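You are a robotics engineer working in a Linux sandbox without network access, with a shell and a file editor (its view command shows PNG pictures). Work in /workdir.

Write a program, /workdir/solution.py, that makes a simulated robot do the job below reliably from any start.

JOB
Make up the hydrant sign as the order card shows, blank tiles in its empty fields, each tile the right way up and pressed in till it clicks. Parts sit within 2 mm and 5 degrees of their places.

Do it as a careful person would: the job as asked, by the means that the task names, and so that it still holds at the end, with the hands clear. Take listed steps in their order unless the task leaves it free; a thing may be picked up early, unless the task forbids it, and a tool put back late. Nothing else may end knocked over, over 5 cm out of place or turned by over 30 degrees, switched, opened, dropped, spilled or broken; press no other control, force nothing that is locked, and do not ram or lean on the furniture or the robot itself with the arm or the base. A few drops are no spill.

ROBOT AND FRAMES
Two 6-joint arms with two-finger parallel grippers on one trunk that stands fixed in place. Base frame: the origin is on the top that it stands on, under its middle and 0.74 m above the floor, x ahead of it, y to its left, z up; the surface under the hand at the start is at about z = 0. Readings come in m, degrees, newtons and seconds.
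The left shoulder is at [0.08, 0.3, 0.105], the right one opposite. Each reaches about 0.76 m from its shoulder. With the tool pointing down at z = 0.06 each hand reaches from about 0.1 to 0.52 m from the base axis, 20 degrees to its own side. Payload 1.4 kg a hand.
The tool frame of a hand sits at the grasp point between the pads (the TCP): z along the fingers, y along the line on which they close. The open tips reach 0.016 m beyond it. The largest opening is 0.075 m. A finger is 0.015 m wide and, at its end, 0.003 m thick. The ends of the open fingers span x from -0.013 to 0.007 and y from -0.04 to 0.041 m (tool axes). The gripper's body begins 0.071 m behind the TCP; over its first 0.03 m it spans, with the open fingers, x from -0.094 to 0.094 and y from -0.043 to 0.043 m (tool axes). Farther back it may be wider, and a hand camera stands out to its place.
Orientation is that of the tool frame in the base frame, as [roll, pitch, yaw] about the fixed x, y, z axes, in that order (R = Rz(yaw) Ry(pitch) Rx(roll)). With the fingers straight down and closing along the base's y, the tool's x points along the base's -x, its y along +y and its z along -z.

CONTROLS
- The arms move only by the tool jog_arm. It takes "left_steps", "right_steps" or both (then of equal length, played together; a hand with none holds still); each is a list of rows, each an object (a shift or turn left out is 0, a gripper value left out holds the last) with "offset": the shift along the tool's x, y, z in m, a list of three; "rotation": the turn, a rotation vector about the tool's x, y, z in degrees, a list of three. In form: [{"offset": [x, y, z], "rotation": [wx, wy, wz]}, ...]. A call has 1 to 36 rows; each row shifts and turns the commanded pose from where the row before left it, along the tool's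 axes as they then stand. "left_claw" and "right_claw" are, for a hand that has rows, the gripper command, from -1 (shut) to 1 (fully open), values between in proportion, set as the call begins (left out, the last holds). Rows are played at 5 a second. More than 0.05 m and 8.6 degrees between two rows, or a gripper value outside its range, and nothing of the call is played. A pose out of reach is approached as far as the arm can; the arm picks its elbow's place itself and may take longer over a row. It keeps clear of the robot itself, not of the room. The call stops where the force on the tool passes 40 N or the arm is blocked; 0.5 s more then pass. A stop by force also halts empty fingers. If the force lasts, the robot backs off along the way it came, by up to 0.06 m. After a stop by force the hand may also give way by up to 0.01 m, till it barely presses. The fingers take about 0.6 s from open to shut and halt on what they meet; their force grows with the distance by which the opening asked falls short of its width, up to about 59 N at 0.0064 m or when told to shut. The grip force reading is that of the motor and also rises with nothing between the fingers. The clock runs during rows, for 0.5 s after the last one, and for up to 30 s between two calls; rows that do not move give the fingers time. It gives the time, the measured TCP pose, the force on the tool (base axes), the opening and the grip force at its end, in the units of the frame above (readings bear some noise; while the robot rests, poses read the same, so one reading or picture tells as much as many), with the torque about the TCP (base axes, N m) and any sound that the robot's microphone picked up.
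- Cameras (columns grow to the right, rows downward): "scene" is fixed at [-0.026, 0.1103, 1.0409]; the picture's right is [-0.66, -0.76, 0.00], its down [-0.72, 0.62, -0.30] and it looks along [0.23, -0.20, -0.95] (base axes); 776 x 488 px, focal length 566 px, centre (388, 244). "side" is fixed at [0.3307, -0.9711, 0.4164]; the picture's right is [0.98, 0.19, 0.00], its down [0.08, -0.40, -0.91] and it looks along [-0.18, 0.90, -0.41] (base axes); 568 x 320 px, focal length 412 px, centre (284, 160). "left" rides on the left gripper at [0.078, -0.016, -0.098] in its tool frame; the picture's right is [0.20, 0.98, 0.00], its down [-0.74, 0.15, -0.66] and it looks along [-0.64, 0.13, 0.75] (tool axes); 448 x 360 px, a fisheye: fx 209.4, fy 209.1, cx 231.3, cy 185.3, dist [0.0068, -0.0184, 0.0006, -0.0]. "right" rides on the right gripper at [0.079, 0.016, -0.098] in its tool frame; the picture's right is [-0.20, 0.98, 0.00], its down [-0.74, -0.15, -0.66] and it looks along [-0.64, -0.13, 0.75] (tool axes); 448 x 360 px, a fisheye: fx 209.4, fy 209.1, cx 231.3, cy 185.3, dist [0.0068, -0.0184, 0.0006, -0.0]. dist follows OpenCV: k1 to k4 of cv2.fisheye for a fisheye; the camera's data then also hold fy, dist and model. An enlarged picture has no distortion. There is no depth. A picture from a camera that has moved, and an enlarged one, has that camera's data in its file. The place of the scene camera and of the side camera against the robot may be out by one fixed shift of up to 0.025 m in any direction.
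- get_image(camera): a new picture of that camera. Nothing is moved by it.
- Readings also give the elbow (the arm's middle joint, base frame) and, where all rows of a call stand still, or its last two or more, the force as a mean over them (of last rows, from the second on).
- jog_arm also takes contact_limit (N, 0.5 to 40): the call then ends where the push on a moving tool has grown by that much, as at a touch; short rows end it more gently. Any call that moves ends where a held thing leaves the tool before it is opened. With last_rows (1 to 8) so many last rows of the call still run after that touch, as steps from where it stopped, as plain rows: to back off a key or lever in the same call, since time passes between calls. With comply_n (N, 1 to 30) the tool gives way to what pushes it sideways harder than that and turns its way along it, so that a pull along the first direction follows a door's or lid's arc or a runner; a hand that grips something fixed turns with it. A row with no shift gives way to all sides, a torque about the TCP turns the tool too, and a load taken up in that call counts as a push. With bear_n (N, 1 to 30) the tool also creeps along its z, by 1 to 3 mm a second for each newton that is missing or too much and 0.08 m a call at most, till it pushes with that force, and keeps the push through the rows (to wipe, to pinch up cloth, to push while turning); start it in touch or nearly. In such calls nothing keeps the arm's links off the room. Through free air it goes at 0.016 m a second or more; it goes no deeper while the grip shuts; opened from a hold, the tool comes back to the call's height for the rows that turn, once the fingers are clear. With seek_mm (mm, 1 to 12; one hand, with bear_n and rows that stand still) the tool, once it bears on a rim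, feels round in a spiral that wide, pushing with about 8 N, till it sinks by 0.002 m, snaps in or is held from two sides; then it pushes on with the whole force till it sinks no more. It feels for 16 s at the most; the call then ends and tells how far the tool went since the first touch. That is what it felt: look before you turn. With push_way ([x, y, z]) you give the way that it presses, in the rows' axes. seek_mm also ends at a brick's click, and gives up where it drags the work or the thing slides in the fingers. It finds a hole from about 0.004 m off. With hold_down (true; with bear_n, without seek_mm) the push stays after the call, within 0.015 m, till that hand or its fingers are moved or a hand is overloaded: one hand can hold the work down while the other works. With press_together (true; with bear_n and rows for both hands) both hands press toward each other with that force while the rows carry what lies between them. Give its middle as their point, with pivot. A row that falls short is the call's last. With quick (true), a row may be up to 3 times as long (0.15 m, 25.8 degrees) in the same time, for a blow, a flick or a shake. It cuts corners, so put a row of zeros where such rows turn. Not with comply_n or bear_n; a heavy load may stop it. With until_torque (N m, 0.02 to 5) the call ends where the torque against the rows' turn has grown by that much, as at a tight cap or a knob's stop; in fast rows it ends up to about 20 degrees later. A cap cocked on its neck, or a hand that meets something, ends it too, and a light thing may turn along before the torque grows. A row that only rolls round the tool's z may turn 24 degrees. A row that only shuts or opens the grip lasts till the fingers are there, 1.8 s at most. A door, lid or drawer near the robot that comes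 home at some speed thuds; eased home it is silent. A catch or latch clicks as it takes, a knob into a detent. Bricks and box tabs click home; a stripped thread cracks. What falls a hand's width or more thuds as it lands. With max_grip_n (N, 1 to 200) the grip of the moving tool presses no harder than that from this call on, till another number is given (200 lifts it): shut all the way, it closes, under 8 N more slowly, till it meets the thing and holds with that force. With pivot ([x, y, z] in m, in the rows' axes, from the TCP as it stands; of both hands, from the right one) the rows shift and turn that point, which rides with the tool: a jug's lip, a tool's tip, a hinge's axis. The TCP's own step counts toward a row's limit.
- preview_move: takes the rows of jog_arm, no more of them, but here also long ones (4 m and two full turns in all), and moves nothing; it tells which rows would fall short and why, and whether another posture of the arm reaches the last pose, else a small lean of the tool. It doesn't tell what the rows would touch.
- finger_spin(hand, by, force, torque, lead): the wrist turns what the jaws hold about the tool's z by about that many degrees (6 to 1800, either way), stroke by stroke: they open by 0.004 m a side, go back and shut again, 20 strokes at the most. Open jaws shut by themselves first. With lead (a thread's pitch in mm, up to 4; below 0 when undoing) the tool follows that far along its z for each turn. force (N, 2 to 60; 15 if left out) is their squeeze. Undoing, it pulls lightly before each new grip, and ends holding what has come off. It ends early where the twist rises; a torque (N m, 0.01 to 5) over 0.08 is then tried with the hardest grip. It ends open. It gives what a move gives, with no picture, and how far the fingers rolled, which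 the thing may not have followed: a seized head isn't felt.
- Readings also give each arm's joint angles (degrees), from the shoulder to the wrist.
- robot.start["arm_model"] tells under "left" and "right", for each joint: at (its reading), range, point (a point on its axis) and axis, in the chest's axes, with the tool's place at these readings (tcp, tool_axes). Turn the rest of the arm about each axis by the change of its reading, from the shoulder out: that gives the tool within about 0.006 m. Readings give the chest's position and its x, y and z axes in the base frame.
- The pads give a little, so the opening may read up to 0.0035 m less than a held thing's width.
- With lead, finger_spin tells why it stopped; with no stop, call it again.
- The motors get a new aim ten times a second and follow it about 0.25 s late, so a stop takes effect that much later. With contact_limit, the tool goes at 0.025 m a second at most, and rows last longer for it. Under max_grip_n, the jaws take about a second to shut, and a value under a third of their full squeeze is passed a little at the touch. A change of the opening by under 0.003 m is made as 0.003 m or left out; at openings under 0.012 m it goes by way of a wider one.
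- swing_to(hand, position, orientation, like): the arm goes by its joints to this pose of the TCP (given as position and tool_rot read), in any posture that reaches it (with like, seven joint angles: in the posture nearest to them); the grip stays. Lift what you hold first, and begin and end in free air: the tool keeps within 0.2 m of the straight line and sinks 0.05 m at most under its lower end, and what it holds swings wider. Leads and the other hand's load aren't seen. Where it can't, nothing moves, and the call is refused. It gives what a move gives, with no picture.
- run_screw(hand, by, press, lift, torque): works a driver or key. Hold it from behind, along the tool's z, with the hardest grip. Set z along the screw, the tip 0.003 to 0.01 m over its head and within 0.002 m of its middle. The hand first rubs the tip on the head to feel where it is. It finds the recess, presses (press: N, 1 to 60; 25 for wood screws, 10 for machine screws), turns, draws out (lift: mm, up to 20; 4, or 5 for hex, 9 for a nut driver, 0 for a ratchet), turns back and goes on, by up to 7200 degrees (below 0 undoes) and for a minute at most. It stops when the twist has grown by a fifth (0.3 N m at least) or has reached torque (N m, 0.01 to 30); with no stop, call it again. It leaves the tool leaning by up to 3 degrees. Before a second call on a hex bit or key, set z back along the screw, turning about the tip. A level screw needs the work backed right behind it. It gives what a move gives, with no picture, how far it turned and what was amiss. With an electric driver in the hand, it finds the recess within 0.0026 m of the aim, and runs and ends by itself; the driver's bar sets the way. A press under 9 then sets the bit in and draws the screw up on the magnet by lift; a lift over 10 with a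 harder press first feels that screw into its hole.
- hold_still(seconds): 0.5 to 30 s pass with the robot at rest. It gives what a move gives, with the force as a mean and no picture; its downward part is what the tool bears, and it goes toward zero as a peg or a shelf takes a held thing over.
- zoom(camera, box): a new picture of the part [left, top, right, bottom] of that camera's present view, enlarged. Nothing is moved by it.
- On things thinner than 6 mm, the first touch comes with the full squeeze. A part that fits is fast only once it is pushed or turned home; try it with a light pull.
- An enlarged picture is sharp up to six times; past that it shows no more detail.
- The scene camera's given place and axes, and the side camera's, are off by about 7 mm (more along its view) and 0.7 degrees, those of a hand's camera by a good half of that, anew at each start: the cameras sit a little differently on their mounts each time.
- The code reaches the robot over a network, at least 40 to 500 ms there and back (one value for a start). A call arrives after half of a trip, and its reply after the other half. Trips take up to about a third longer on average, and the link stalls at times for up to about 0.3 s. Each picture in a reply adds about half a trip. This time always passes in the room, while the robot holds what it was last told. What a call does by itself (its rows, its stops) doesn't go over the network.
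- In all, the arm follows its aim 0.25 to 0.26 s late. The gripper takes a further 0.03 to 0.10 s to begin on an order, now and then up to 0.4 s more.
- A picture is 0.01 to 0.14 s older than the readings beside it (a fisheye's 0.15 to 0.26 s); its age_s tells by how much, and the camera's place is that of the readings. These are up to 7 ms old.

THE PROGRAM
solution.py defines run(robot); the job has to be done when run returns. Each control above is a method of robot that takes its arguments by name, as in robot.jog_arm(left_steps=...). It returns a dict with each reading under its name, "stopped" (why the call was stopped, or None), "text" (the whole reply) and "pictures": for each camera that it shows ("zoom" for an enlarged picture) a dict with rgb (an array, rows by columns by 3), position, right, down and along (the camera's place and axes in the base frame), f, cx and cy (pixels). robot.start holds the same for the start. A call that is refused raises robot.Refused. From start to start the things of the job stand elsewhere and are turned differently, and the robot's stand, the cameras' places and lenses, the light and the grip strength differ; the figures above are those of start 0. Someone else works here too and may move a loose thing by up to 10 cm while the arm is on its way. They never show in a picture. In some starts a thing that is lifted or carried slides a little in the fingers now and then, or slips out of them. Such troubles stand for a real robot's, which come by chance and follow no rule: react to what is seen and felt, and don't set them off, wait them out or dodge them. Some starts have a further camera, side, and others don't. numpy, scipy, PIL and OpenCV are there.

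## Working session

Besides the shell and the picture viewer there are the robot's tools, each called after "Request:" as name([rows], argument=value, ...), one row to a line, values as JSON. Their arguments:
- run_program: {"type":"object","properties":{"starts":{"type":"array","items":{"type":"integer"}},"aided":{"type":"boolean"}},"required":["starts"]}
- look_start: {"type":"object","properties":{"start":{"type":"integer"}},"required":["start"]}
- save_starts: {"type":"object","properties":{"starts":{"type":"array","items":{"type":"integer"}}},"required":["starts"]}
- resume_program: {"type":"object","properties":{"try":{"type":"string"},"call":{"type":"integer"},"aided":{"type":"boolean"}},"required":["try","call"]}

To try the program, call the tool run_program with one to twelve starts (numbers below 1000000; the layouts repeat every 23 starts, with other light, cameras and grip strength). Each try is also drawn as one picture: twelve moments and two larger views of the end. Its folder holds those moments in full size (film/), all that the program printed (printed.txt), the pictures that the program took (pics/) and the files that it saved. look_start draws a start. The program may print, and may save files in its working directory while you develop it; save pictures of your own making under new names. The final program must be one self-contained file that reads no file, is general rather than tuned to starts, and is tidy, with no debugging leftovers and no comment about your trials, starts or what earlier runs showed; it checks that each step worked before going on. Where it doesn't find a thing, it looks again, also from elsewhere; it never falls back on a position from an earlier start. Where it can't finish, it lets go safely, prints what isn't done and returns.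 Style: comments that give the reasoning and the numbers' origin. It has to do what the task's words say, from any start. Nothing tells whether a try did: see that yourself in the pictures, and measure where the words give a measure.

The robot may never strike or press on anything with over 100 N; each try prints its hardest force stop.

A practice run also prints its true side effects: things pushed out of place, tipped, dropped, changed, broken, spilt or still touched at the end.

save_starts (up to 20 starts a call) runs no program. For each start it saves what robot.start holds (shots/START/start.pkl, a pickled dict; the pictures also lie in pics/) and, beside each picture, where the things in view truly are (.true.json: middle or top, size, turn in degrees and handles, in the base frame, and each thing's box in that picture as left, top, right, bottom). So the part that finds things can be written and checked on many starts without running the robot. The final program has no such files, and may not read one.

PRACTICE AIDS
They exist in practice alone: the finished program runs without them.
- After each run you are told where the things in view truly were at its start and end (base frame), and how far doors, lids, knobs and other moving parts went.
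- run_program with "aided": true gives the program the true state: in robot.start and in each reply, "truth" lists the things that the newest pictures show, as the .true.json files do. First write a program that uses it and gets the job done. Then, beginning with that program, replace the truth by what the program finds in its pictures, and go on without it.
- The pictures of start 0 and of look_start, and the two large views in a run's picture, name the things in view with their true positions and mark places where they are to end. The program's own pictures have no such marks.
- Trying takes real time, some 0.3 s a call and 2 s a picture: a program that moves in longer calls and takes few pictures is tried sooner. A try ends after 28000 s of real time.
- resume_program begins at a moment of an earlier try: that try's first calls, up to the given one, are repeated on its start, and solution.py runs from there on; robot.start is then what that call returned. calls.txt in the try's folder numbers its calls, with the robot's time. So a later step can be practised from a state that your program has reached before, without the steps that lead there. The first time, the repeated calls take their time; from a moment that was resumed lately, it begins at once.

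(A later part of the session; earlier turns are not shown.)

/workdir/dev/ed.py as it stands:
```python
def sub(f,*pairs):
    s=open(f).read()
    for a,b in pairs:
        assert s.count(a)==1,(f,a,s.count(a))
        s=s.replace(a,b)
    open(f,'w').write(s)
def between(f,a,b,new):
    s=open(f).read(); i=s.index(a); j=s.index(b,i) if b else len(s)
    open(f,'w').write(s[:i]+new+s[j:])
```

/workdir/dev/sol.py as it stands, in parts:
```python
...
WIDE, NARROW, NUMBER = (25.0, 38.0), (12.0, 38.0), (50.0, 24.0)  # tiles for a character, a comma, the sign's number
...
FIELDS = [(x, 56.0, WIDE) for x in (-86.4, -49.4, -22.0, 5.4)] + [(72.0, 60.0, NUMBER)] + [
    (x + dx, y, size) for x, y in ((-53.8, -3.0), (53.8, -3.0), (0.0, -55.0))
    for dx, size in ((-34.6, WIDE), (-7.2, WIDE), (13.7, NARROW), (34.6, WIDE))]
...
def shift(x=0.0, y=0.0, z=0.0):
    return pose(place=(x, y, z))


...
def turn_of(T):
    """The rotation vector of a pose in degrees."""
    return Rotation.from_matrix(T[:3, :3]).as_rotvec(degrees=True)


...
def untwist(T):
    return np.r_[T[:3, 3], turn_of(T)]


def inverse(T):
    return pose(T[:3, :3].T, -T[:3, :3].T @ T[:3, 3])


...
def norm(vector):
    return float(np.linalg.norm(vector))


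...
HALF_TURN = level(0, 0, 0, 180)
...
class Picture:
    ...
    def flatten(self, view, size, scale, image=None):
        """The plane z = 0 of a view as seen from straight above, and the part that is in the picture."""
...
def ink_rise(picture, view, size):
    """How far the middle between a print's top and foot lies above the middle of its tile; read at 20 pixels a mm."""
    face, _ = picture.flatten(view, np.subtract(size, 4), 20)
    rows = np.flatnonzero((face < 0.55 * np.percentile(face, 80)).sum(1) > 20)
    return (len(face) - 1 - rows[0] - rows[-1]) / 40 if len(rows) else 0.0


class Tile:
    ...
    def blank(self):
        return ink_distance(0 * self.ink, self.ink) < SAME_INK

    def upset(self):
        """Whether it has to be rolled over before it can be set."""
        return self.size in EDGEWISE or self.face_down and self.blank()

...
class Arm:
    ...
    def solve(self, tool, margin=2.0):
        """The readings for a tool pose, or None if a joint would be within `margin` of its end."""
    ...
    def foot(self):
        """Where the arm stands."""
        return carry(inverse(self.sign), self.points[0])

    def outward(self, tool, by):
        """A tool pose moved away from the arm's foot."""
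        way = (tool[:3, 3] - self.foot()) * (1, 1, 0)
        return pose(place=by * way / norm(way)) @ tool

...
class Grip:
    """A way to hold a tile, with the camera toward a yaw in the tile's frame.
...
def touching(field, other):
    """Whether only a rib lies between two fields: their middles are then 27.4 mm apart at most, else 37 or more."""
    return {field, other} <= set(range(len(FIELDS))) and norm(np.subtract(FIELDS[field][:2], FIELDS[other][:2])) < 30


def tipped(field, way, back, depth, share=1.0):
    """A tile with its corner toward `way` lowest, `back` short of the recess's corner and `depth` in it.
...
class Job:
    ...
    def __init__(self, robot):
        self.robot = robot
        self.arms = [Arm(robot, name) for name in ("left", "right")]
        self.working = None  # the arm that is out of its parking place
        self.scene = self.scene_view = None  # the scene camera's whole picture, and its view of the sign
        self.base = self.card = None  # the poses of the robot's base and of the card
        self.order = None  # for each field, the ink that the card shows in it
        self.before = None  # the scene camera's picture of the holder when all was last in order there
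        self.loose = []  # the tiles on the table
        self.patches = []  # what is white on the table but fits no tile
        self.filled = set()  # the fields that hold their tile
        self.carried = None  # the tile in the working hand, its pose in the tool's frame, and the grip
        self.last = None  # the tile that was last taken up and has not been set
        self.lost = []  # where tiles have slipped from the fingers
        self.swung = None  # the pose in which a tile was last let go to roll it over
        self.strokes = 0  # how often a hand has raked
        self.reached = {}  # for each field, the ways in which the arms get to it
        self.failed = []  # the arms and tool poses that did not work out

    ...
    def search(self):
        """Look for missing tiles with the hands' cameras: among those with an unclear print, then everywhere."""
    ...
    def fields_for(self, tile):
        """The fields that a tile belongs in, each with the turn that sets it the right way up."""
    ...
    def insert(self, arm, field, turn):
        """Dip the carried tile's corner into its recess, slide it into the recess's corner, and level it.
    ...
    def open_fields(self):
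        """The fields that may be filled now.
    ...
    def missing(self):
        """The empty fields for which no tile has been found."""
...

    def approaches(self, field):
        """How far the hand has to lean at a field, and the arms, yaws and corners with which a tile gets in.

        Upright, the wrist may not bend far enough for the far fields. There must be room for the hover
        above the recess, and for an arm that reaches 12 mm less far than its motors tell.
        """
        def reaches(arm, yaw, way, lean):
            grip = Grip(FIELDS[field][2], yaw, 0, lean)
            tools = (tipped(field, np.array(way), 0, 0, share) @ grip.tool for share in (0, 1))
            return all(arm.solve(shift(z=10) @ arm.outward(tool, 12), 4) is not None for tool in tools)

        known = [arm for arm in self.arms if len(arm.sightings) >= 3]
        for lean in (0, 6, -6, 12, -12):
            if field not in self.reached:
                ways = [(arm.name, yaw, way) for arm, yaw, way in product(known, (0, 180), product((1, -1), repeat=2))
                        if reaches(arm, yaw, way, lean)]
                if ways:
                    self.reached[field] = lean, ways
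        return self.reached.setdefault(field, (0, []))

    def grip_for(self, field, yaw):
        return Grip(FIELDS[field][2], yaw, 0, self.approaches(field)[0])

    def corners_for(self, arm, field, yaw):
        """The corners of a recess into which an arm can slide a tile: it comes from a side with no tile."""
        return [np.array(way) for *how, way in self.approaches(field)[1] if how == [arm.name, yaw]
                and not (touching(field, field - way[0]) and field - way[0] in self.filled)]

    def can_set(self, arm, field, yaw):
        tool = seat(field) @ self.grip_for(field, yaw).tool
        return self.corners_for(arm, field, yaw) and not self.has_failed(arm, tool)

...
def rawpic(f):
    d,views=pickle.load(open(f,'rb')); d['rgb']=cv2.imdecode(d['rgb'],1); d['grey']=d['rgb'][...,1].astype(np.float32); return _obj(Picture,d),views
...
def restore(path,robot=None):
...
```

```bash
cd /workdir; grep -E "PLAN|TROUBLE|survey|INSPECT|RAKE|refused|too near|loose| cal |tips" runs/036_start67/out.txt | cut -c1-190 | awk 'NR>12' | uniq | tail -70 | head -64
```

```text
[75 75s] right cal [  1.3    0.09  -0.71  -1.56   0.35  -2.75   4.61   4.79   0.32  -0.12   0.06 317.37 -13.44  16.85 -89.49] rms 0.91
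[79 79s] right cal [  0.97  -0.02  -0.32  -1.58   0.14  -2.42   4.28   5.99   0.38  -0.13   0.   316.92 -13.77  18.57 -89.25] rms 0.96
[79 79s] tips 6 [ 3.1  11.11 11.12 36.88] [110.52 338.31 339.72 311.73] (True, False, True, False)
[81 80s] tips 7 [ 3.25  3.97 11.02 36.86] [110.52 338.3  339.72 311.73] (True, False, True, False)
[83 81s] tips 8 [1.24 6.08 0.1  0.72] [115.3  340.35 339.71 311.73] (False, False, False, False)
[85 82s] tips 9 [1.19 4.13 0.1  0.72] [115.3  340.35 339.71 311.73] (False, False, False, False)
[87 84s] tips 10 [15.46  9.03  0.14  0.61] [130.46 348.86 339.61 311.74] (True, True, False, False)
[89 85s] tips 11 [15.46  9.03  0.14  0.61] [130.46 348.86 339.61 311.74] (True, True, False, False)
[91 86s] tips 12 [12.28  6.44  0.14  0.61] [130.46 348.86 339.61 311.74] (True, True, False, False)
[93 88s] tips 13 [0.69 0.79 0.14 0.78] [131.17 349.   339.52 311.72] (True, True, True, True)
[93 88s] right cal [  0.74  -0.17   0.09  -1.59   0.27  -3.09   1.87  10.64   0.35  -0.1   -0.05 317.21 -13.74  15.71 -89.31] rms 1.03
[123 96s] survey []
[124 96s] loose 17 set()
[124 96s] PLAN left (25.0, 38.0) [-349.79   11.62   -7.3     0.      0.     23.21] 180 [  0.   0. 180.] (1, 0)
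[157 161s] PLAN left (12.0, 38.0) [-302.73 -143.59   -7.3    -0.     -0.     20.  ] 180 [  0.   0. 180.] (7, 0)
[202 233s] PLAN left (25.0, 38.0) [-183.61  -44.29   -7.3     0.      0.     12.08] 180 [  0.   0. 180.] (6, 0)
[234 281s] PLAN left (25.0, 38.0) [ 141.01 -192.35   -7.3     0.     -0.     55.03] 180 [-34.35   0.   176.69] [ 101.48 -153.89   -7.3     0.      0.    -45.  ]
[252 311s] PLAN left (25.0, 38.0) [ 100.89 -154.55   -7.3     0.      0.    -44.9 ] 0 [0. 0. 0.] (0, 180)
[284 362s] PLAN left (12.0, 38.0) [ 151.   -258.43   -7.3    -0.      0.     47.43] 270 [ -13.73  -10.54 -104.32] [  81.85 -174.25   -7.3     0.      0.      0.  ]
[305 395s] PLAN right (25.0, 38.0) [239.57   7.98  -7.3   -0.    -0.   161.48] 180 [  0.   0. 180.] (8, 180)
[341 454s] PLAN right (12.0, 38.0) [  83.32 -174.03   -7.3     0.      0.      0.03] 0 [0. 0. 0.] (11, 0)
[370 502s] PLAN right (25.0, 38.0) [183.28  -6.25  -7.3   -0.    -0.   167.85] 0 [0. 0. 0.] (10, 0)
[401 558s] PLAN left (25.0, 38.0) [-264.86   57.64   -7.3    -0.     -0.    172.11] 180 [  0.   0. 180.] [ -38.49 -156.42   -7.3     0.      0.      0.  ]
[419 588s] PLAN right (25.0, 38.0) [ -36.9  -155.86   -7.3     0.      0.      0.23] 0 [0. 0. 0.] (9, 0)
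[457 651s] PLAN left (25.0, 38.0) [-296.67  -19.65   -7.3     0.     -0.     16.44] 180 [  0.   0. 180.] [ -38.49 -156.42   -7.3     0.      0.      0.  ]
[475 681s] PLAN right (25.0, 38.0) [ -36.68 -156.49   -7.3     0.      0.     -0.27] 0 [0. 0. 0.] (12, 0)
[511 742s] PLAN right (50.0, 24.0) [300.48  87.45  -7.3    0.    -0.    50.53] 180 [  0.   0. 180.] [297.11  89.68  -7.3    0.     0.     0.  ]
[535 774s] PLAN right (50.0, 24.0) [297.61  86.82  -7.3    0.     0.     0.25] 0 [0. 0. 0.] (4, 0)
[566 822s] PLAN right (12.0, 38.0) [ 320.32 -109.44   -7.3     0.     -0.     36.66] 180 [  0.   0. 180.] [319.64 -49.93  -7.3    0.     0.     0.  ]
[590 855s] PLAN right (12.0, 38.0) [320.75 -52.17  -7.3    0.     0.     0.05] 0 [0. 0. 0.] (15, 0)
[622 904s] PLAN left (25.0, 38.0) [-193.98   23.2    -7.3     0.     -0.      7.14] 180 [  0.   0. 180.] (16, 0)
[656 955s] PLAN left (25.0, 38.0) [-208.49 -115.61   -7.3     0.     -0.    175.97] 0 [0. 0. 0.] (14, 180)
[687 1005s] PLAN left (25.0, 38.0) [-216.86 -179.66   -7.3     0.      0.     29.53] 180 [  0.   0. 180.] (13, 0)
[689 1006s] refused
[689 1006s] PLAN left (25.0, 38.0) [-216.86 -179.66   -7.3     0.      0.     29.53] 270 [ -0.  -0. -90.] [-219.91  -79.69   -7.3     0.      0.      0.  ]
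[710 1038s] PLAN left (25.0, 38.0) [-220.16  -78.5    -7.3     0.      0.      0.27] 0 [0. 0. 0.] (13, 180)
[744 1093s] PLAN right (25.0, 38.0) [252.34 -95.44  -7.3    0.     0.   175.9 ] 180 [  0.   0. 180.] [ 101.48 -153.89   -7.3     0.      0.    135.  ]
[763 1127s] PLAN left (25.0, 38.0) [  99.55 -153.09   -7.3     0.      0.    135.14] 0 [0. 0. 0.] (5, 180)
[801 1190s] TROUBLE <run_path>.Trouble: no tile for an open field is in reach
[810 1190s] survey []
[810 1190s] TROUBLE <run_path>.Trouble: no tile for an open field is in reach
[819 1190s] survey []
[819 1190s] TROUBLE <run_path>.Trouble: no tile for an open field is in reach
[828 1190s] survey []
[828 1190s] TROUBLE <run_path>.Trouble: no tile for an open field is in reach
[837 1190s] survey []
[837 1190s] TROUBLE <run_path>.Trouble: no tile for an open field is in reach
[846 1190s] survey []
[846 1190s] TROUBLE <run_path>.Trouble: no tile for an open field is in reach
```

```bash
cd /workdir; grep -E "PLAN|TROUBLE|seen" runs/036_start104/out.txt | cut -c1-170 | grep -B8 -A3 "(0, "; grep -n "def ink_rise" -B2 -A32 src/20_vision.py; grep -n "class Tile" -A62 src/20_vision.py
```

```text
[374 552s] PLAN right (50.0, 24.0) [332.76 132.65  -7.3    0.    -0.    24.45] 180 [  0.   0. 180.] (4, 180)
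[383 568s] seen 1.0 [ 2.3  -2.04 -2.39 -0.01 -0.04 -0.21] (50.0, 24.0) rise 0.12
[423 632s] PLAN right (25.0, 38.0) [206.77  65.28  -7.3    0.    -0.   178.  ] 180 [  0.   0. 180.] (2, 180)
[429 644s] seen 1.0 [-1.93  0.59 -0.89  0.01 -0.    0.48] (25.0, 38.0) rise -0.23
[454 686s] PLAN right (12.0, 38.0) [ 209.39 -105.48   -7.3    -0.     -0.     27.62] 0 [0. 0. 0.] (11, 0)
[461 700s] seen 1.0 [ 2.51 -1.75  1.11 -0.    0.01 -0.39] (12.0, 38.0) rise 0.0
[490 747s] PLAN right (25.0, 38.0) [ -93.17 -199.59   -7.3     0.     -0.    161.26] 180 [  0.   0. 180.] (3, 180)
[496 759s] seen 1.0 [ 1.86  2.22  4.14  0.   -0.04 -0.37] (25.0, 38.0) rise -0.1
[521 801s] PLAN right (25.0, 38.0) [ 276.9  -111.73   -7.3     0.     -0.    157.65] 0 [0. 0. 0.] (0, 0)
[527 809s] seen 1.0 [-5.1   2.2  -2.46 -0.01  0.05  0.29] (25.0, 38.0) rise -0.62
[567 879s] PLAN right (25.0, 38.0) [183.21 -27.52  -7.3    0.     0.     6.51] 0 [0. 0. 0.] (10, 0)
[574 892s] seen 1.0 [ 2.18 -0.24  0.03 -0.01  0.01 -0.11] (25.0, 38.0) rise 0.0
295-
296-
297:def ink_rise(picture, view, size):
298-    """How far the middle between a print's top and foot lies above the middle of its tile; read at 20 pixels a mm."""
299-    face, _ = picture.flatten(view, np.subtract(size, 4), 20)
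300-    rows = np.flatnonzero((face < 0.55 * np.percentile(face, 80)).sum(1) > 20)
301-    return (len(face) - 1 - rows[0] - rows[-1]) / 40 if len(rows) else 0.0
302-
303-
304-class Tile:
305-    """A loose tile, as far as it is known."""
306-
307-    def __init__(self, place, size, ink, agreement):
308-        self.place, self.size, self.ink, self.agreement = place, size, ink, agreement
309-        self.visited = False  # whether a hand has come to look at it
310-        self.doubts = 0  # how often that was in vain; from 2 on, the tile is left out of the plan
311-        self.rise = 0.0  # known only from close by
312-        self.refusals = 0  # how often the robot would not let a hand get to it
313-        self.face_down = False  # whether there is reason to think so; a tile's back is blank
314-
315-    def blank(self):
316-        return ink_distance(0 * self.ink, self.ink) < SAME_INK
317-
318-    def upset(self):
319-        """Whether it has to be rolled over before it can be set."""
320-        return self.size in EDGEWISE or self.face_down and self.blank()
321-
322-    def kind(self):
323-        """Its size when it lies flat."""
324-        return EDGEWISE.get(self.size, self.size)
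325-
326-    def distance(self, other):
327-        return norm(self.place[:2, 3] - other.place[:2, 3])
328-
329-    def lies_as(self, other):
304:class Tile:
305-    """A loose tile, as far as it is known."""
306-
307-    def __init__(self, place, size, ink, agreement):
308-        self.place, self.size, self.ink, self.agreement = place, size, ink, agreement
309-        self.visited = False  # whether a hand has come to look at it
310-        self.doubts = 0  # how often that was in vain; from 2 on, the tile is left out of the plan
311-        self.rise = 0.0  # known only from close by
312-        self.refusals = 0  # how often the robot would not let a hand get to it
313-        self.face_down = False  # whether there is reason to think so; a tile's back is blank
314-
315-    def blank(self):
316-        return ink_distance(0 * self.ink, self.ink) < SAME_INK
317-
318-    def upset(self):
319-        """Whether it has to be rolled over before it can be set."""
320-        return self.size in EDGEWISE or self.face_down and self.blank()
321-
322-    def kind(self):
323-        """Its size when it lies flat."""
324-        return EDGEWISE.get(self.size, self.size)
325-
326-    def distance(self, other):
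327-        return norm(self.place[:2, 3] - other.place[:2, 3])
328-
329-    def lies_as(self, other):
330-        """Whether another sight of a tile is one of this: within the narrowest tile's width and 15 degrees."""
331-        turn = np.radians(yaw_of(self.place) - yaw_of(other.place))
332-        return self.distance(other) < NARROW[0] and abs(np.sin(turn)) < 0.25
333-
334-    def covers(self, place):
335-        """Whether a place is too near to be another tile's middle: that keeps half a tile's thickness away."""
336-        return rectangle_distance((inverse(self.place) @ place)[:3, 3], self.size) <= 3
337-
338-    def turn(self):
339-        """Take the other end for its top."""
340-        self.place, self.ink, self.rise = self.place @ HALF_TURN, self.ink[::-1, ::-1].copy(), -self.rise
341-
342-
343-def match_tiles(bright, sizes, eye):
344-    """How well a tile fits the bright patches at each pixel (2 mm), and with which size and yaw it fits best.
345-
346-    The score is the bright share of its top less that of a ring of 4 mm round it: 1 for a tile on its own.
347-    """
348-    shapes, scores = list(product(sizes, range(0, 180, 6))), []
349-    for size, yaw in shapes:
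350-        top = carry(level(0, 0, 0, yaw), box_corners(size)[:4])[:, :2]
351-        foot = top + eye[:2] * height_of(size) / eye[2]  # it shows beside the top, on the eye's side
352-        face, whole = (cv2.fillConvexPoly(np.zeros((160, 160), np.uint8), cv2.convexHull(
353-            (corners * (2, -2) + 79.5).round().astype(np.int32)), 1) for corners in (top, np.r_[top, foot]))
354-        ring = cv2.dilate(whole, cv2.getStructuringElement(cv2.MORPH_ELLIPSE, (17, 17))) - whole
355-        kernel = cv2.resize(face / face.sum() - ring / ring.sum(), (40, 40), interpolation=cv2.INTER_AREA)
356-        scores.append(cv2.filter2D(bright, -1, 16 * kernel, borderType=cv2.BORDER_CONSTANT))
357-    return np.max(scores, axis=0), np.argmax(scores, axis=0), shapes
358-
359-
360-def find_tiles(picture, world, middle, extent, hidden, close=False):
361-    """The tiles within a rectangle of the table, and the bright patches that fit none; `world` is the view of the sign.
362-
363-    Only from close by does a tile's size tell its height, and may a finger hide some of it.
364-    """
365-    ground = level(*middle[:2], TABLE + THICK)
366-    flat, inside = picture.flatten(world @ ground, extent, 1)
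```

```bash
cd /workdir; ls runs/036_start67/c*trouble* | head -2; cat > /tmp/x.py <<'EOF'
import sys,glob; sys.path.insert(0,'dev')
from sol import *
job=restore(sorted(glob.glob('runs/036_start67/c*trouble*'))[0],None)[0]
print(job.filled, job.open_fields(), job.missing())
for t in job.loose: print(t.size,untwist(t.place).round(),t.face_down,t.doubts,t.refusals,t.visited,job.fields_for(t), t.upset(), t.blank())
for f in range(17): print(f,job.approaches(f))
print([(a.name,a.foot().round()) for a in job.arms])
EOF
python3 /tmp/x.py; ls runs/036_start104/o05[23]*
```

```text
runs/036_start67/c0801_trouble.pkl
runs/036_start67/c0810_trouble.pkl
{0, 1, 4, 5, 6, 7, 8, 9, 10, 11, 12, 13, 14, 15, 16} [2] set()
(25.0, 38.0) [225.  71.  -7.  -0.  -0. 129.] False 0 0 False [(2, 0)] False False
(25.0, 38.0) [-104. -181.   -7.   -0.   -0.  172.] False 0 0 False [(3, 0), (3, 180)] False False
0 (0, [('left', 180, (1, -1)), ('left', 180, (-1, 1)), ('left', 180, (-1, -1))])
1 (0, [('left', 180, (1, -1)), ('left', 180, (-1, 1)), ('left', 180, (-1, -1))])
2 (0, [('right', 0, (1, 1)), ('right', 0, (1, -1))])
3 (0, [('right', 0, (1, 1)), ('right', 0, (1, -1)), ('right', 0, (-1, -1))])
4 (0, [('right', 0, (1, 1)), ('right', 0, (1, -1)), ('right', 0, (-1, 1)), ('right', 0, (-1, -1))])
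5 (0, [('left', 180, (1, 1)), ('left', 180, (1, -1)), ('left', 180, (-1, 1)), ('left', 180, (-1, -1))])
6 (0, [('left', 180, (1, 1)), ('left', 180, (1, -1)), ('left', 180, (-1, 1)), ('left', 180, (-1, -1)), ('right', 0, (1, 1)), ('right', 0, (1, -1))])
7 (0, [('left', 180, (1, -1)), ('left', 180, (-1, 1)), ('left', 180, (-1, -1)), ('right', 0, (1, 1)), ('right', 0, (1, -1))])
8 (0, [('left', 180, (1, -1)), ('left', 180, (-1, 1)), ('left', 180, (-1, -1)), ('right', 0, (1, 1)), ('right', 0, (1, -1)), ('right', 0, (-1, 1)), ('right', 0, (-1, -1))])
9 (0, [('right', 0, (1, 1)), ('right', 0, (1, -1)), ('right', 0, (-1, 1)), ('right', 0, (-1, -1))])
10 (0, [('right', 0, (1, 1)), ('right', 0, (1, -1)), ('right', 0, (-1, 1)), ('right', 0, (-1, -1))])
11 (0, [('right', 0, (1, 1)), ('right', 0, (1, -1)), ('right', 0, (-1, 1)), ('right', 0, (-1, -1))])
12 (0, [('right', 0, (1, 1)), ('right', 0, (1, -1)), ('right', 0, (-1, 1)), ('right', 0, (-1, -1))])
13 (0, [('left', 180, (1, 1)), ('left', 180, (1, -1)), ('left', 180, (-1, 1)), ('left', 180, (-1, -1)), ('right', 0, (1, 1)), ('right', 0, (1, -1)), ('right', 0, (-1, 1)), ('right', 0, (-1, -1))])
14 (0, [('left', 180, (1, 1)), ('left', 180, (1, -1)), ('left', 180, (-1, 1)), ('left', 180, (-1, -1)), ('right', 0, (1, 1)), ('right', 0, (1, -1)), ('right', 0, (-1, 1)), ('right', 0, (-1, -1))])
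15 (0, [('left', 180, (-1, 1)), ('left', 180, (-1, -1)), ('right', 0, (1, 1)), ('right', 0, (1, -1)), ('right', 0, (-1, 1)), ('right', 0, (-1, -1))])
16 (0, [('left', 180, (-1, 1)), ('left', 180, (-1, -1)), ('right', 0, (1, 1)), ('right', 0, (1, -1)), ('right', 0, (-1, 1)), ('right', 0, (-1, -1))])
[('left', array([-316., -271.,   43.])), ('right', array([ 283., -261.,   48.]))]
runs/036_start104/o0521_glance.jpg
runs/036_start104/o0527_tiles.jpg
runs/036_start104/o0531_near.jpg
runs/036_start104/o0534_near.jpg
runs/036_start104/o0537_near.jpg
```

```bash
cd /workdir; python3 - <<'EOF'
import sys; sys.path.insert(0,'dev')
from ed import *
between('src/60_plan.py','    def approaches(self, field):','    def can_set(self, arm, field, yaw):','''    def approaches(self, field):
        """How far the hand has to lean at a field, and the arms, yaws and corners with which a tile now gets in.

        It has to come from a side with no tile. Upright, the wrist may not bend far enough for the far fields. There
        must be room for the hover above the recess, and for an arm that reaches 12 mm less far than its motors tell.
        """
        def reaches(arm, yaw, way, lean):
            grip = Grip(FIELDS[field][2], yaw, 0, lean)
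            tools = (tipped(field, np.array(way), 0, 0, share) @ grip.tool for share in (0, 1))
            return all(arm.solve(shift(z=10) @ arm.outward(tool, 12), 4) is not None for tool in tools)

        known = [arm for arm in self.arms if len(arm.sightings) >= 3]
        sides = [side for side in (1, -1) if not (touching(field, field - side) and field - side in self.filled)]
        for lean in (0, 6, -6, 12, -12):
            if (field, lean) not in self.reached:
                ways = product(known, (0, 180), product((1, -1), repeat=2))
                self.reached[field, lean] = [(arm.name, yaw, way) for arm, yaw, way in ways
                                             if reaches(arm, yaw, way, lean)]
            ways = [(name, yaw, way) for name, yaw, way in self.reached[field, lean] if way[0] in sides]
            if ways:
                return lean, ways
        return 0, []

    def grip_for(self, field, yaw):
        return Grip(FIELDS[field][2], yaw, 0, self.approaches(field)[0])

    def corners_for(self, arm, field, yaw):
        """The corners of a recess into which an arm can slide a tile."""
        return [np.array(way) for *how, way in self.approaches(field)[1] if how == [arm.name, yaw]]

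''')
sub('src/40_job.py',("self.reached = {}  # for each field, the ways in which the arms get to it","self.reached = {}  # for each field and lean of the hand, the ways in which the arms get there"))
EOF
python3 dev/build.py lib; cat > dev/t43.py <<'EOF'
from sol import *
import glob,collections
seen=set()
for f in sorted(glob.glob('runs/0[23]*/c*_prep.pkl'),reverse=True):
    s=f.split('/')[1].split('start')[1]
    if s in seen: continue
    seen.add(s)
    try: job=restore(f,None)[0]
    except Exception as e: print(f,e); continue
    job.reached={}; out=[]
    for field in range(17):
        for nb in (None,field-1,field+1):
            if nb is not None and not touching(field,nb): continue
            job.filled=set() if nb is None else {nb}
            lean,ways=job.approaches(field)
            if lean or not ways: out.append((field,nb,lean if ways else 'NONE'))
    print(s,int(s)%23,job.base[:2,3].round(),out)
EOF
time python3 dev/t43.py | sort -k2 -n | cut -c1-200
```

```text
0 0 [-119. -340.] []
69 0 [-119. -339.] []
1 1 [-221. -324.] []
47 1 [-221. -324.] []
2 2 [-218. -310.] []
25 2 [-218. -310.] []
26 3 [ -23. -299.] []
3 3 [ -17. -300.] []
49 3 [ -17. -301.] []
27 4 [ -66. -313.] []
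4 4 [ -69. -309.] []
50 4 [ -69. -310.] []
28 5 [ -16. -319.] []
5 5 [ -18. -319.] []
51 5 [ -19. -319.] []
6 6 [ -71. -315.] []
75 6 [ -72. -313.] []
30 7 [ -22. -306.] []
53 7 [ -21. -305.] []
7 7 [ -24. -307.] []
31 8 [ -19. -324.] []
54 8 [ -17. -325.] []
101 9 [  81. -338.] [(4, None, -6)]
32 9 [  79. -337.] [(4, None, -6)]
9 9 [  81. -337.] [(4, None, -6)]
10 10 [  24. -331.] []
102 10 [  25. -328.] []
33 10 [  26. -329.] []
103 11 [  82. -313.] []
11 11 [  84. -313.] []
104 12 [ -71. -311.] []
58 12 [ -72. -309.] []
105 13 [-121. -324.] []
13 13 [-121. -324.] []
82 13 [-122. -323.] []
14 14 [  80. -308.] []
61 15 [ -72. -318.] []
16 16 [  29. -316.] []
63 17 [ -24. -317.] []
64 18 [ -23. -326.] []
19 19 [-221. -323.] []
88 19 [-221. -324.] []
20 20 [  81. -309.] []
67 21 [ -15. -326.] [(2, 1, -6)]
68 22 [-217. -313.] []
real	0m25.470s
user	0m25.344s
sys	0m0.244s
```

View /workdir/runs/036_start104/o0527_tiles.jpg

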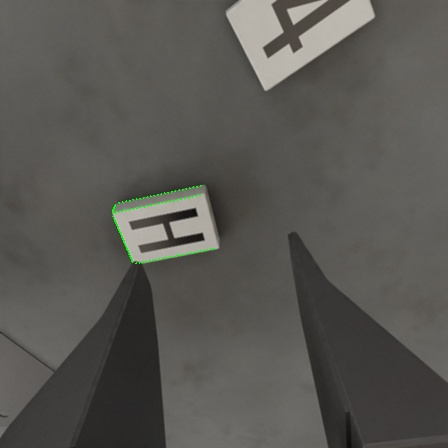

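```bash
cd /workdir; sed -n 1,52p dev/hooks.py | cut -c1-200; sed -n 225,296p src/20_vision.py
```

```text
import pickle, json, time as _time, traceback, builtins
np.set_printoptions(suppress=True,precision=2,linewidth=220)
_out=None; _rob=None
def dbg(*a):
    a=[round(float(x),2) if isinstance(x,(float,np.floating)) else x for x in a]
    if _out: builtins.print(f'[{_rob.n} {_rob.t:.0f}s]',*a,file=_out,flush=True)
    else: builtins.print(*a)
def keep(name,obj):
    if _out: pickle.dump(obj,open(f'{name}.pkl','wb'))
def overlay(name,picture,*things):
    im=picture.rgb[...,::-1].copy(); im=cv2.resize(im,None,fx=1,fy=1)
    for (view,edges),col in zip(things,[(0,255,0),(255,0,255),(0,255,255),(255,255,0)]*9):
        e=edges(inverse(view)[:3,3]) if callable(edges) else edges
        for u in picture.pixels(view,e[:,:3]): cv2.circle(im,tuple(np.round(u*8).astype(int).clip(-9999,9999).tolist()),4,col,-1,shift=3)
    if _out:
        cv2.imwrite(f'o{_rob.n:04d}_{name}.jpg',im)
        d=dict(picture.__dict__); d['rgb']=cv2.imencode('.jpg',d['rgb'],[1,97])[1]; d.pop('grey')
        pickle.dump((d,[t[0] for t in things]),open(f'r{_rob.n:04d}_{name}.pkl','wb'))
    return im
def rawpic(f):
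    d,views=pickle.load(open(f,'rb')); d['rgb']=cv2.imdecode(d['rgb'],1); d['grey']=d['rgb'][...,1].astype(np.float32); return _obj(Picture,d),views
def loadpic(p):
    c=json.load(open(p+'.json')); c['rgb']=cv2.imread(p+'.png')[:,:,::-1].copy(); return Picture(c)
class Spy:
    def __init__(s,robot): s.robot=robot; s.start=robot.start; s.Refused=robot.Refused; s.n=0; s.t=0; s.t0=_time.time(); s.log=[]
    def __getattr__(s,name):
        def call(**kw):
            if _time.time()-s.t0>4500: raise KeyboardInterrupt('watchdog')
            r=getattr(s.robot,name)(**kw); s.n+=1; s.t=r.get('time_s',s.t)
            s.log.append((s.n,name,{k:v for k,v in kw.items() if not k.endswith('steps')},{k:v for k,v in r.items() if k not in('pictures','text')}))
            extra={k:v for k,v in r.items() if not k.startswith(('left','right','chest')) and k not in('text','time_s','pictures','truth','taken') and v}
            if extra: dbg('   *',name,extra)
            return r
        return call
def harness(robot,main):
    global _out,_rob
    _out=open('out.txt','w'); _rob=Spy(robot); t=_time.time()
    try: main(_rob)
    except BaseException: traceback.print_exc(file=_out); traceback.print_exc(limit=-2)
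    dbg('real',_time.time()-t,'cpu',_time.process_time()); pickle.dump(_rob.log,open('log.pkl','wb'))
def checkpoint(job,name,**more):
    if not _out: return
    def strip(a): 
        d=dict(a.__dict__); d.pop('robot'); d['reply']={k:v for k,v in a.reply.items() if k!='pictures'}
        d['lens']=a.lens.__dict__; d['tips']=None if a.tips is None else (a.tips[0].__dict__,a.tips[1]); return d
    d={k:v for k,v in job.__dict__.items() if k not in('robot','arms','working','scene','loose','carried','failed','before','last','patches')}; d['failed']=[]; d['last']=None if job.last is None else 
    pickle.dump(dict(job=d,arms=[strip(a) for a in job.arms],working=None if job.working is None else job.arms.index(job.working),
        scene=job.scene.__dict__,loose=[t.__dict__ for t in job.loose],more=more,n=_rob.n),open(f'c{_rob.n:04d}_{name}.pkl','wb'))
    dbg('checkpoint',name)
def _obj(c,d):
    o=c.__new__(c); o.__dict__.update(d); return o
def tile_edges(size, on_table=True, blur=0.0):
    """A tile's outline from an eye's place, and the creases between its top and the sides that show.

    Only against the dark table is it known which side of the outline is the brighter one. A side that
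    shows narrower than `blur` mm makes one edge, not two. Long and short edges get as many samples:
    light and shade shift an edge as a whole, so its length makes it no surer.
    """
    corners, height = box_corners(size), height_of(size)
    outward, up = np.array([(0, 1, 0), (1, 0, 0), (0, -1, 0), (-1, 0, 0)]), np.array([0, 0, 1])

    def edges_from(eye):
        def rounded(start, end, faces, outer=True, count=24):
            """An edge where it shows: a little inside the line in which its two faces would meet."""
            out = np.cross(end - start, eye - start) if outer else faces
            out = out * np.sign(out @ faces) / norm(out)
            inset = ROUNDING * (out @ faces - 1) * out
            return edge(start - inset, end - inset, -out, on_table and outer, count)

        facing = [((eye - corners[i]) @ outward[i]) / norm(eye) for i in range(4)]
        edges = []
        for i, j in ((0, 1), (1, 2), (2, 3), (3, 0)):
            if facing[i] < 0:
                edges.append(rounded(corners[i], corners[j], outward[i] + up))
            elif facing[i] * height < blur:
                edges.append(rounded(*(corners[[i, j]] - up * height / 2), outward[i]))
            elif facing[i] > 0.15:  # in between, neither the one edge nor the two are exact
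                edges.append(rounded(corners[i], corners[j], outward[i] + up, outer=False))
                edges.append(rounded(corners[i + 4], corners[j + 4], outward[i] - up))
            if facing[i] * facing[j] < 0 and max(facing[i], facing[j]) > 0.3:
                edges.append(rounded(corners[j], corners[j + 4], outward[i] + outward[j], count=8))
        return np.vstack(edges)
    return edges_from


def fit_tile(picture, guess, size, doubt, hidden, on_table=True):
    """Fit a lying tile: first along the table, then in height and tilt as well.

    An edge can latch on to its neighbour, so a poor fit is tried again from nearer and farther.
    """
    pixel, blur = norm(guess[:3, 3]) / picture.focal[0], 3.5  # in mm; an edge's width in pixels of a soft lens
    edges, fits = tile_edges(size, on_table, blur * pixel), []
    farther = guess[:3, 3] @ guess[:3, :3] / norm(guess[:3, 3]) * 2 * doubt[2]
    for aside in (0 * farther, farther, -farther):
        view = guess @ shift(*aside)
        for reaches, freedom in (((3.0,), ALONG_TABLE), ((3.0, 2.0, 1.5), doubt)):
            reaches = np.maximum(np.divide(reaches, pixel), blur)
            view, agreement = fit_edges(picture, view, edges, reaches, freedom, hidden)
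        fits.append((view, agreement))
        if agreement > 0.9:
            break
    return max(fits, key=lambda fit: fit[1])


def read_ink(picture, view, size):
    """How dark a face is short of its rim: 0 down to 80 % of its white, so that shade is no ink, and 1 from 35 %."""
    face, _ = picture.flatten(view, np.subtract(size, 3), INK_SCALE)
    return np.clip((0.8 - face / max(np.percentile(face, 80), 1)) / 0.45, 0, 1)


def ink_distance(wanted, seen):
    """From 0 (the same print) to 1 (nothing shared), whatever small shift lies between the two.

    In a blurred picture thin strokes come out pale, so either print may be half as dark as the other.
    """
    wanted, seen = (cv2.GaussianBlur(ink, (0, 0), 0.6 * INK_SCALE) for ink in (wanted, seen))
    wanted *= np.clip(norm(seen) / (norm(wanted) + 1e-6), 0.5, 2)
    room = 3 * INK_SCALE
    shared = cv2.matchTemplate(np.pad(wanted, room), seen, cv2.TM_CCORR).max()
    total = (wanted ** 2).sum() + (seen ** 2).sum()
    return float((total - 2 * shared) / (total + 2 * INK_SCALE ** 2))  # 2 mm2 of ink are only a speck
```

```bash
cd /workdir; cat > dev/t44.py <<'EOF'
from sol import *
import glob,re
# for every direct move to fields 0 (H) and 3 (0): the rise in the last near picture, signed so that + is upright by the plan
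for d in sorted(glob.glob('runs/02[68]_*')+glob.glob('runs/03[456]_*')):
    L=open(d+'/out.txt').read().splitlines(); row=[]
    cur=None
    for l in L:
        m=re.match(r'\[(\d+) \d+s\] (\w+)',l)
        if not m: continue
        n,k=int(m[1]),m[2]
        if k=='PLAN':
            if cur and cur['near']: row.append(cur)
            g=re.search(r'\((\d+), (\d+)\)$',l)
            cur=dict(f=int(g[1]),turn=int(g[2]),near=[],seen=None) if g and int(g[1]) in (0,3) else None
        elif cur and k=='near': cur['near'].append(n)
        elif cur and k=='seen': cur['seen']=float(l.split()[-1])
    if cur and cur['near']: row.append(cur)
    s=''
    for c in row:
        sg=1 if c['turn']==0 else -1; rs=[]
        for n in c['near']:
            try: pic,views=rawpic(f'{d}/r{n:04d}_near.pkl')
            except FileNotFoundError: continue
            rs.append(round(sg*ink_rise(pic,views[0],WIDE),2))
        s+=f" | f{c['f']} seen {sg*c['seen']:.2f} near {rs}"
    print(d[5:],s)
EOF
python3 dev/t44.py
```

```text
026_start10  | f0 seen 0.12 near [np.float64(0.18), np.float64(0.15), np.float64(0.12)] | f3 seen 0.05 near [np.float64(0.02)]
026_start11  | f3 seen 0.07 near [np.float64(0.05)] | f0 seen 0.03 near [np.float64(0.02), np.float64(0.02)]
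026_start16  | f3 seen 0.07 near [np.float64(0.02), np.float64(0.02)] | f0 seen 0.12 near [np.float64(0.12), np.float64(0.12)]
026_start2  | f0 seen 0.17 near [np.float64(0.1)] | f3 seen 0.12 near [np.float64(0.08), np.float64(0.08), np.float64(0.08)]
026_start20  | f0 seen 0.15 near [np.float64(0.1), np.float64(0.1), np.float64(0.1)] | f3 seen 0.07 near [np.float64(0.02), np.float64(0.0)]
026_start9  | f0 seen 0.17 near [np.float64(-1.42), np.float64(-1.42), np.float64(-1.4)] | f3 seen 0.10 near [np.float64(0.1), np.float64(0.08)]
028_start49  | f3 seen 0.07 near [np.float64(0.15), np.float64(0.1)] | f0 seen 0.15 near [np.float64(0.25), np.float64(0.2)]
028_start50  | f0 seen 0.15 near [np.float64(0.12)] | f3 seen 0.05 near [np.float64(0.0)]
028_start51  | f0 seen 0.10 near [np.float64(0.08)] | f3 seen 0.10 near [np.float64(0.05)]
028_start53  | f3 seen 0.07 near [np.float64(0.05), np.float64(0.02)] | f0 seen 0.15 near [np.float64(0.08), np.float64(0.1), np.float64(0.1), np.float64(0.05)]
028_start54  | f0 seen 0.15 near [np.float64(0.1), np.float64(0.05), np.float64(0.1)] | f3 seen 0.10 near [np.float64(0.05)]
028_start58  | f0 seen 0.00 near [np.float64(-0.12), np.float64(-0.12)] | f3 seen 0.07 near [np.float64(0.08)]
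034_start47  | f0 seen 0.15 near [np.float64(0.08), np.float64(0.05)] | f3 seen 0.12 near [np.float64(0.1)]
034_start61  | f3 seen 0.07 near [np.float64(0.02)] | f0 seen 0.17 near [np.float64(0.05)]
034_start63  | f0 seen 0.10 near [np.float64(0.05), np.float64(0.05), np.float64(0.05)] | f3 seen 0.07 near [np.float64(0.02)]
034_start64  | f3 seen 0.07 near [np.float64(0.05), np.float64(0.02)] | f0 seen 0.15 near [np.float64(0.08)]
034_start67  | f0 seen 0.12 near [np.float64(0.15)]
034_start68  | f3 seen 0.05 near [np.float64(0.08)] | f0 seen 0.05 near [np.float64(0.1)]
035_start63  | f3 seen 0.10 near [np.float64(0.02)]
035_start67  | f0 seen 0.07 near [np.float64(0.08), np.float64(0.05)]
035_start69  | f0 seen 0.12 near [np.float64(0.1)] | f3 seen 0.07 near [np.float64(0.0), np.float64(0.0)]
035_start75  | f3 seen 0.07 near [np.float64(0.05), np.float64(0.05)] | f0 seen 0.05 near [np.float64(0.1)]
035_start82  | f0 seen 0.15 near [np.float64(0.1)] | f3 seen 0.05 near [np.float64(0.05), np.float64(0.05), np.float64(0.02)]
035_start88  | f3 seen 0.10 near [np.float64(0.02)] | f0 seen 0.03 near [np.float64(0.08)]
036_start101  | f3 seen 0.07 near [np.float64(0.08), np.float64(0.08)] | f0 seen 0.12 near [np.float64(0.0), np.float64(0.02)]
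036_start102  | f0 seen 0.15 near [np.float64(0.12), np.float64(0.12), np.float64(0.1)] | f3 seen 0.10 near [np.float64(0.02)]
036_start103  | f3 seen 0.07 near [np.float64(0.05)] | f0 seen 0.07 near [np.float64(0.08), np.float64(0.1), np.float64(0.08), np.float64(0.12)]
036_start104  | f3 seen 0.10 near [np.float64(0.08)] | f0 seen -0.62 near [np.float64(-0.1), np.float64(-0.1), np.float64(-0.1), np.float64(-0.1), np.float64(-0.08)]
036_start105  | f3 seen 0.07 near [np.float64(0.0)] | f0 seen 0.17 near [np.float64(0.08)]
036_start67  | f0 seen 0.05 near [np.float64(0.05)]
```

```bash
cd /workdir; cat > dev/t45.py <<'EOF'
from sol import *
import glob,re
def cen(pic,view):
    face,_=pic.flatten(view,np.subtract(WIDE,4),10)
    ink=np.clip((0.7-face/np.percentile(face,80))/0.3,0,1)
    y=(len(face)-1)/2-np.arange(len(face))
    return (ink.sum(1)@y)/ink.sum()/10
def ext(pic,view):
    face,_=pic.flatten(view,np.subtract(WIDE,4),20)
    ink=(np.clip((0.7-face/np.percentile(face,80))/0.3,0,1)).sum(1)
    y=(len(face)-1)/2-np.arange(len(face)); g=np.abs(np.gradient(gaussian_filter1d(ink,3)))
    r=np.flatnonzero(ink>20); a=slice(max(r[0]-15,0),r[0]+15); b=slice(r[-1]-14,r[-1]+16)
    return ((g[a]@y[a])/g[a].sum()+(g[b]@y[b])/g[b].sum())/40
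R={}
for d in sorted(glob.glob('runs/02[68]_*')+glob.glob('runs/03[456]_*')):
    L=open(d+'/out.txt').read().splitlines(); row=[]; cur=None
    for l in L+['[9999 0s] PLAN x']:
        m=re.match(r'\[(\d+) \d+s\] (\w+)',l)
        if not m: continue
        n,k=int(m[1]),m[2]
        if k=='PLAN':
            if cur and cur['near']: row.append(cur)
            g=re.search(r'\((\d+), (\d+)\)$',l)
            cur=dict(f=int(g[1]),turn=int(g[2]),near=[],seen=None) if g and int(g[1]) in (0,3) else None
        elif cur and k=='near': cur['near'].append(n)
        elif cur and k=='seen': cur['seen']=float(l.split()[-1]); cur['n']=n
    for c in row:
        sg=1 if c['turn']==0 else -1
        if c['f']==0 and d[5:] in('036_start104','028_start58'): sg=-sg
        pic,views=rawpic(f"{d}/r{c['near'][-1]:04d}_near.pkl")
        R.setdefault((c['f'],'near'),[]).append([sg*f(pic,views[0]) for f in (lambda p,v:ink_rise(p,v,WIDE),cen,ext)])
        pic,vs=rawpic(f"{d}/r{c['n']:04d}_tiles.pkl")
        # the tile nearest the hand
        cand=[v for v in vs]
        best=min(cand,key=lambda v:min(abs(ink_rise(pic,v@h,WIDE)-c['seen']) for h in (np.eye(4),HALF_TURN))*100+norm(v[:2,3]/v[2,3]))
        v=min((best,best@HALF_TURN),key=lambda v:turn_of(inverse(views[0])@v).__abs__().max())
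        R.setdefault((c['f'],'seen'),[]).append([sg*f(pic,v) for f in (lambda p,v:ink_rise(p,v,WIDE),cen,ext)])
for k,v in R.items():
    v=np.array(v); v=v[np.abs(v).max(1)<0.5]; print(k,len(v),'mean',v.mean(0).round(3)*100,'sd',v.std(0).round(3)*100,'min',v.min(0)*100)
EOF
python3 dev/t45.py
```

```text
/workdir/dev/t45.py:7: RuntimeWarning: invalid value encountered in scalar divide
  return (ink.sum(1)@y)/ink.sum()/10
Traceback (most recent call last):
  File "/workdir/dev/t45.py", line 37, in <module>
    R.setdefault((c['f'],'seen'),[]).append([sg*f(pic,v) for f in (lambda p,v:ink_rise(p,v,WIDE),cen,ext)])
                                                ~^^^^^^^
  File "/workdir/dev/t45.py", line 12, in ext
    r=np.flatnonzero(ink>20); a=slice(max(r[0]-15,0),r[0]+15); b=slice(r[-1]-14,r[-1]+16)
                                          ~^^^
IndexError: index 0 is out of bounds for axis 0 with size 0
```

```bash
cd /workdir; sed -i 's/    r=np.flatnonzero(ink>20); a=/    r=np.flatnonzero(ink>20)\n    if not len(r): return 9\n    a=/; s/cand=\[v for v in vs\]/cand=[v for v in vs if ink_distance(read_ink(pic,v,WIDE),read_ink(*[(p,w[0]) for p,w in [rawpic(f"{d}\/r{c[chr(110)+chr(101)+chr(97)+chr(114)][-1]:04d}_near.pkl")]][0],WIDE))<0.1] or vs/' dev/t45.py; python3 dev/t45.py 2>&1 | tail -5
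```

```text
  return (ink.sum(1)@y)/ink.sum()/10
(0, 'near') 23 mean [ 8.2 13.6  9.2] sd [3.1 5.6 2.8] min [2.5  3.45 4.69]
(0, 'seen') 27 mean [11.9 16.8 11.8] sd [4.6 5.9 4.6] min [2.5  2.72 2.82]
(3, 'near') 25 mean [4.1 3.4 4.9] sd [3.  7.1 2.9] min [ 0.   -6.54  0.37]
(3, 'seen') 27 mean [7.8 6.5 8.4] sd [2.  2.1 1.9] min [5.   1.5  5.01]
```

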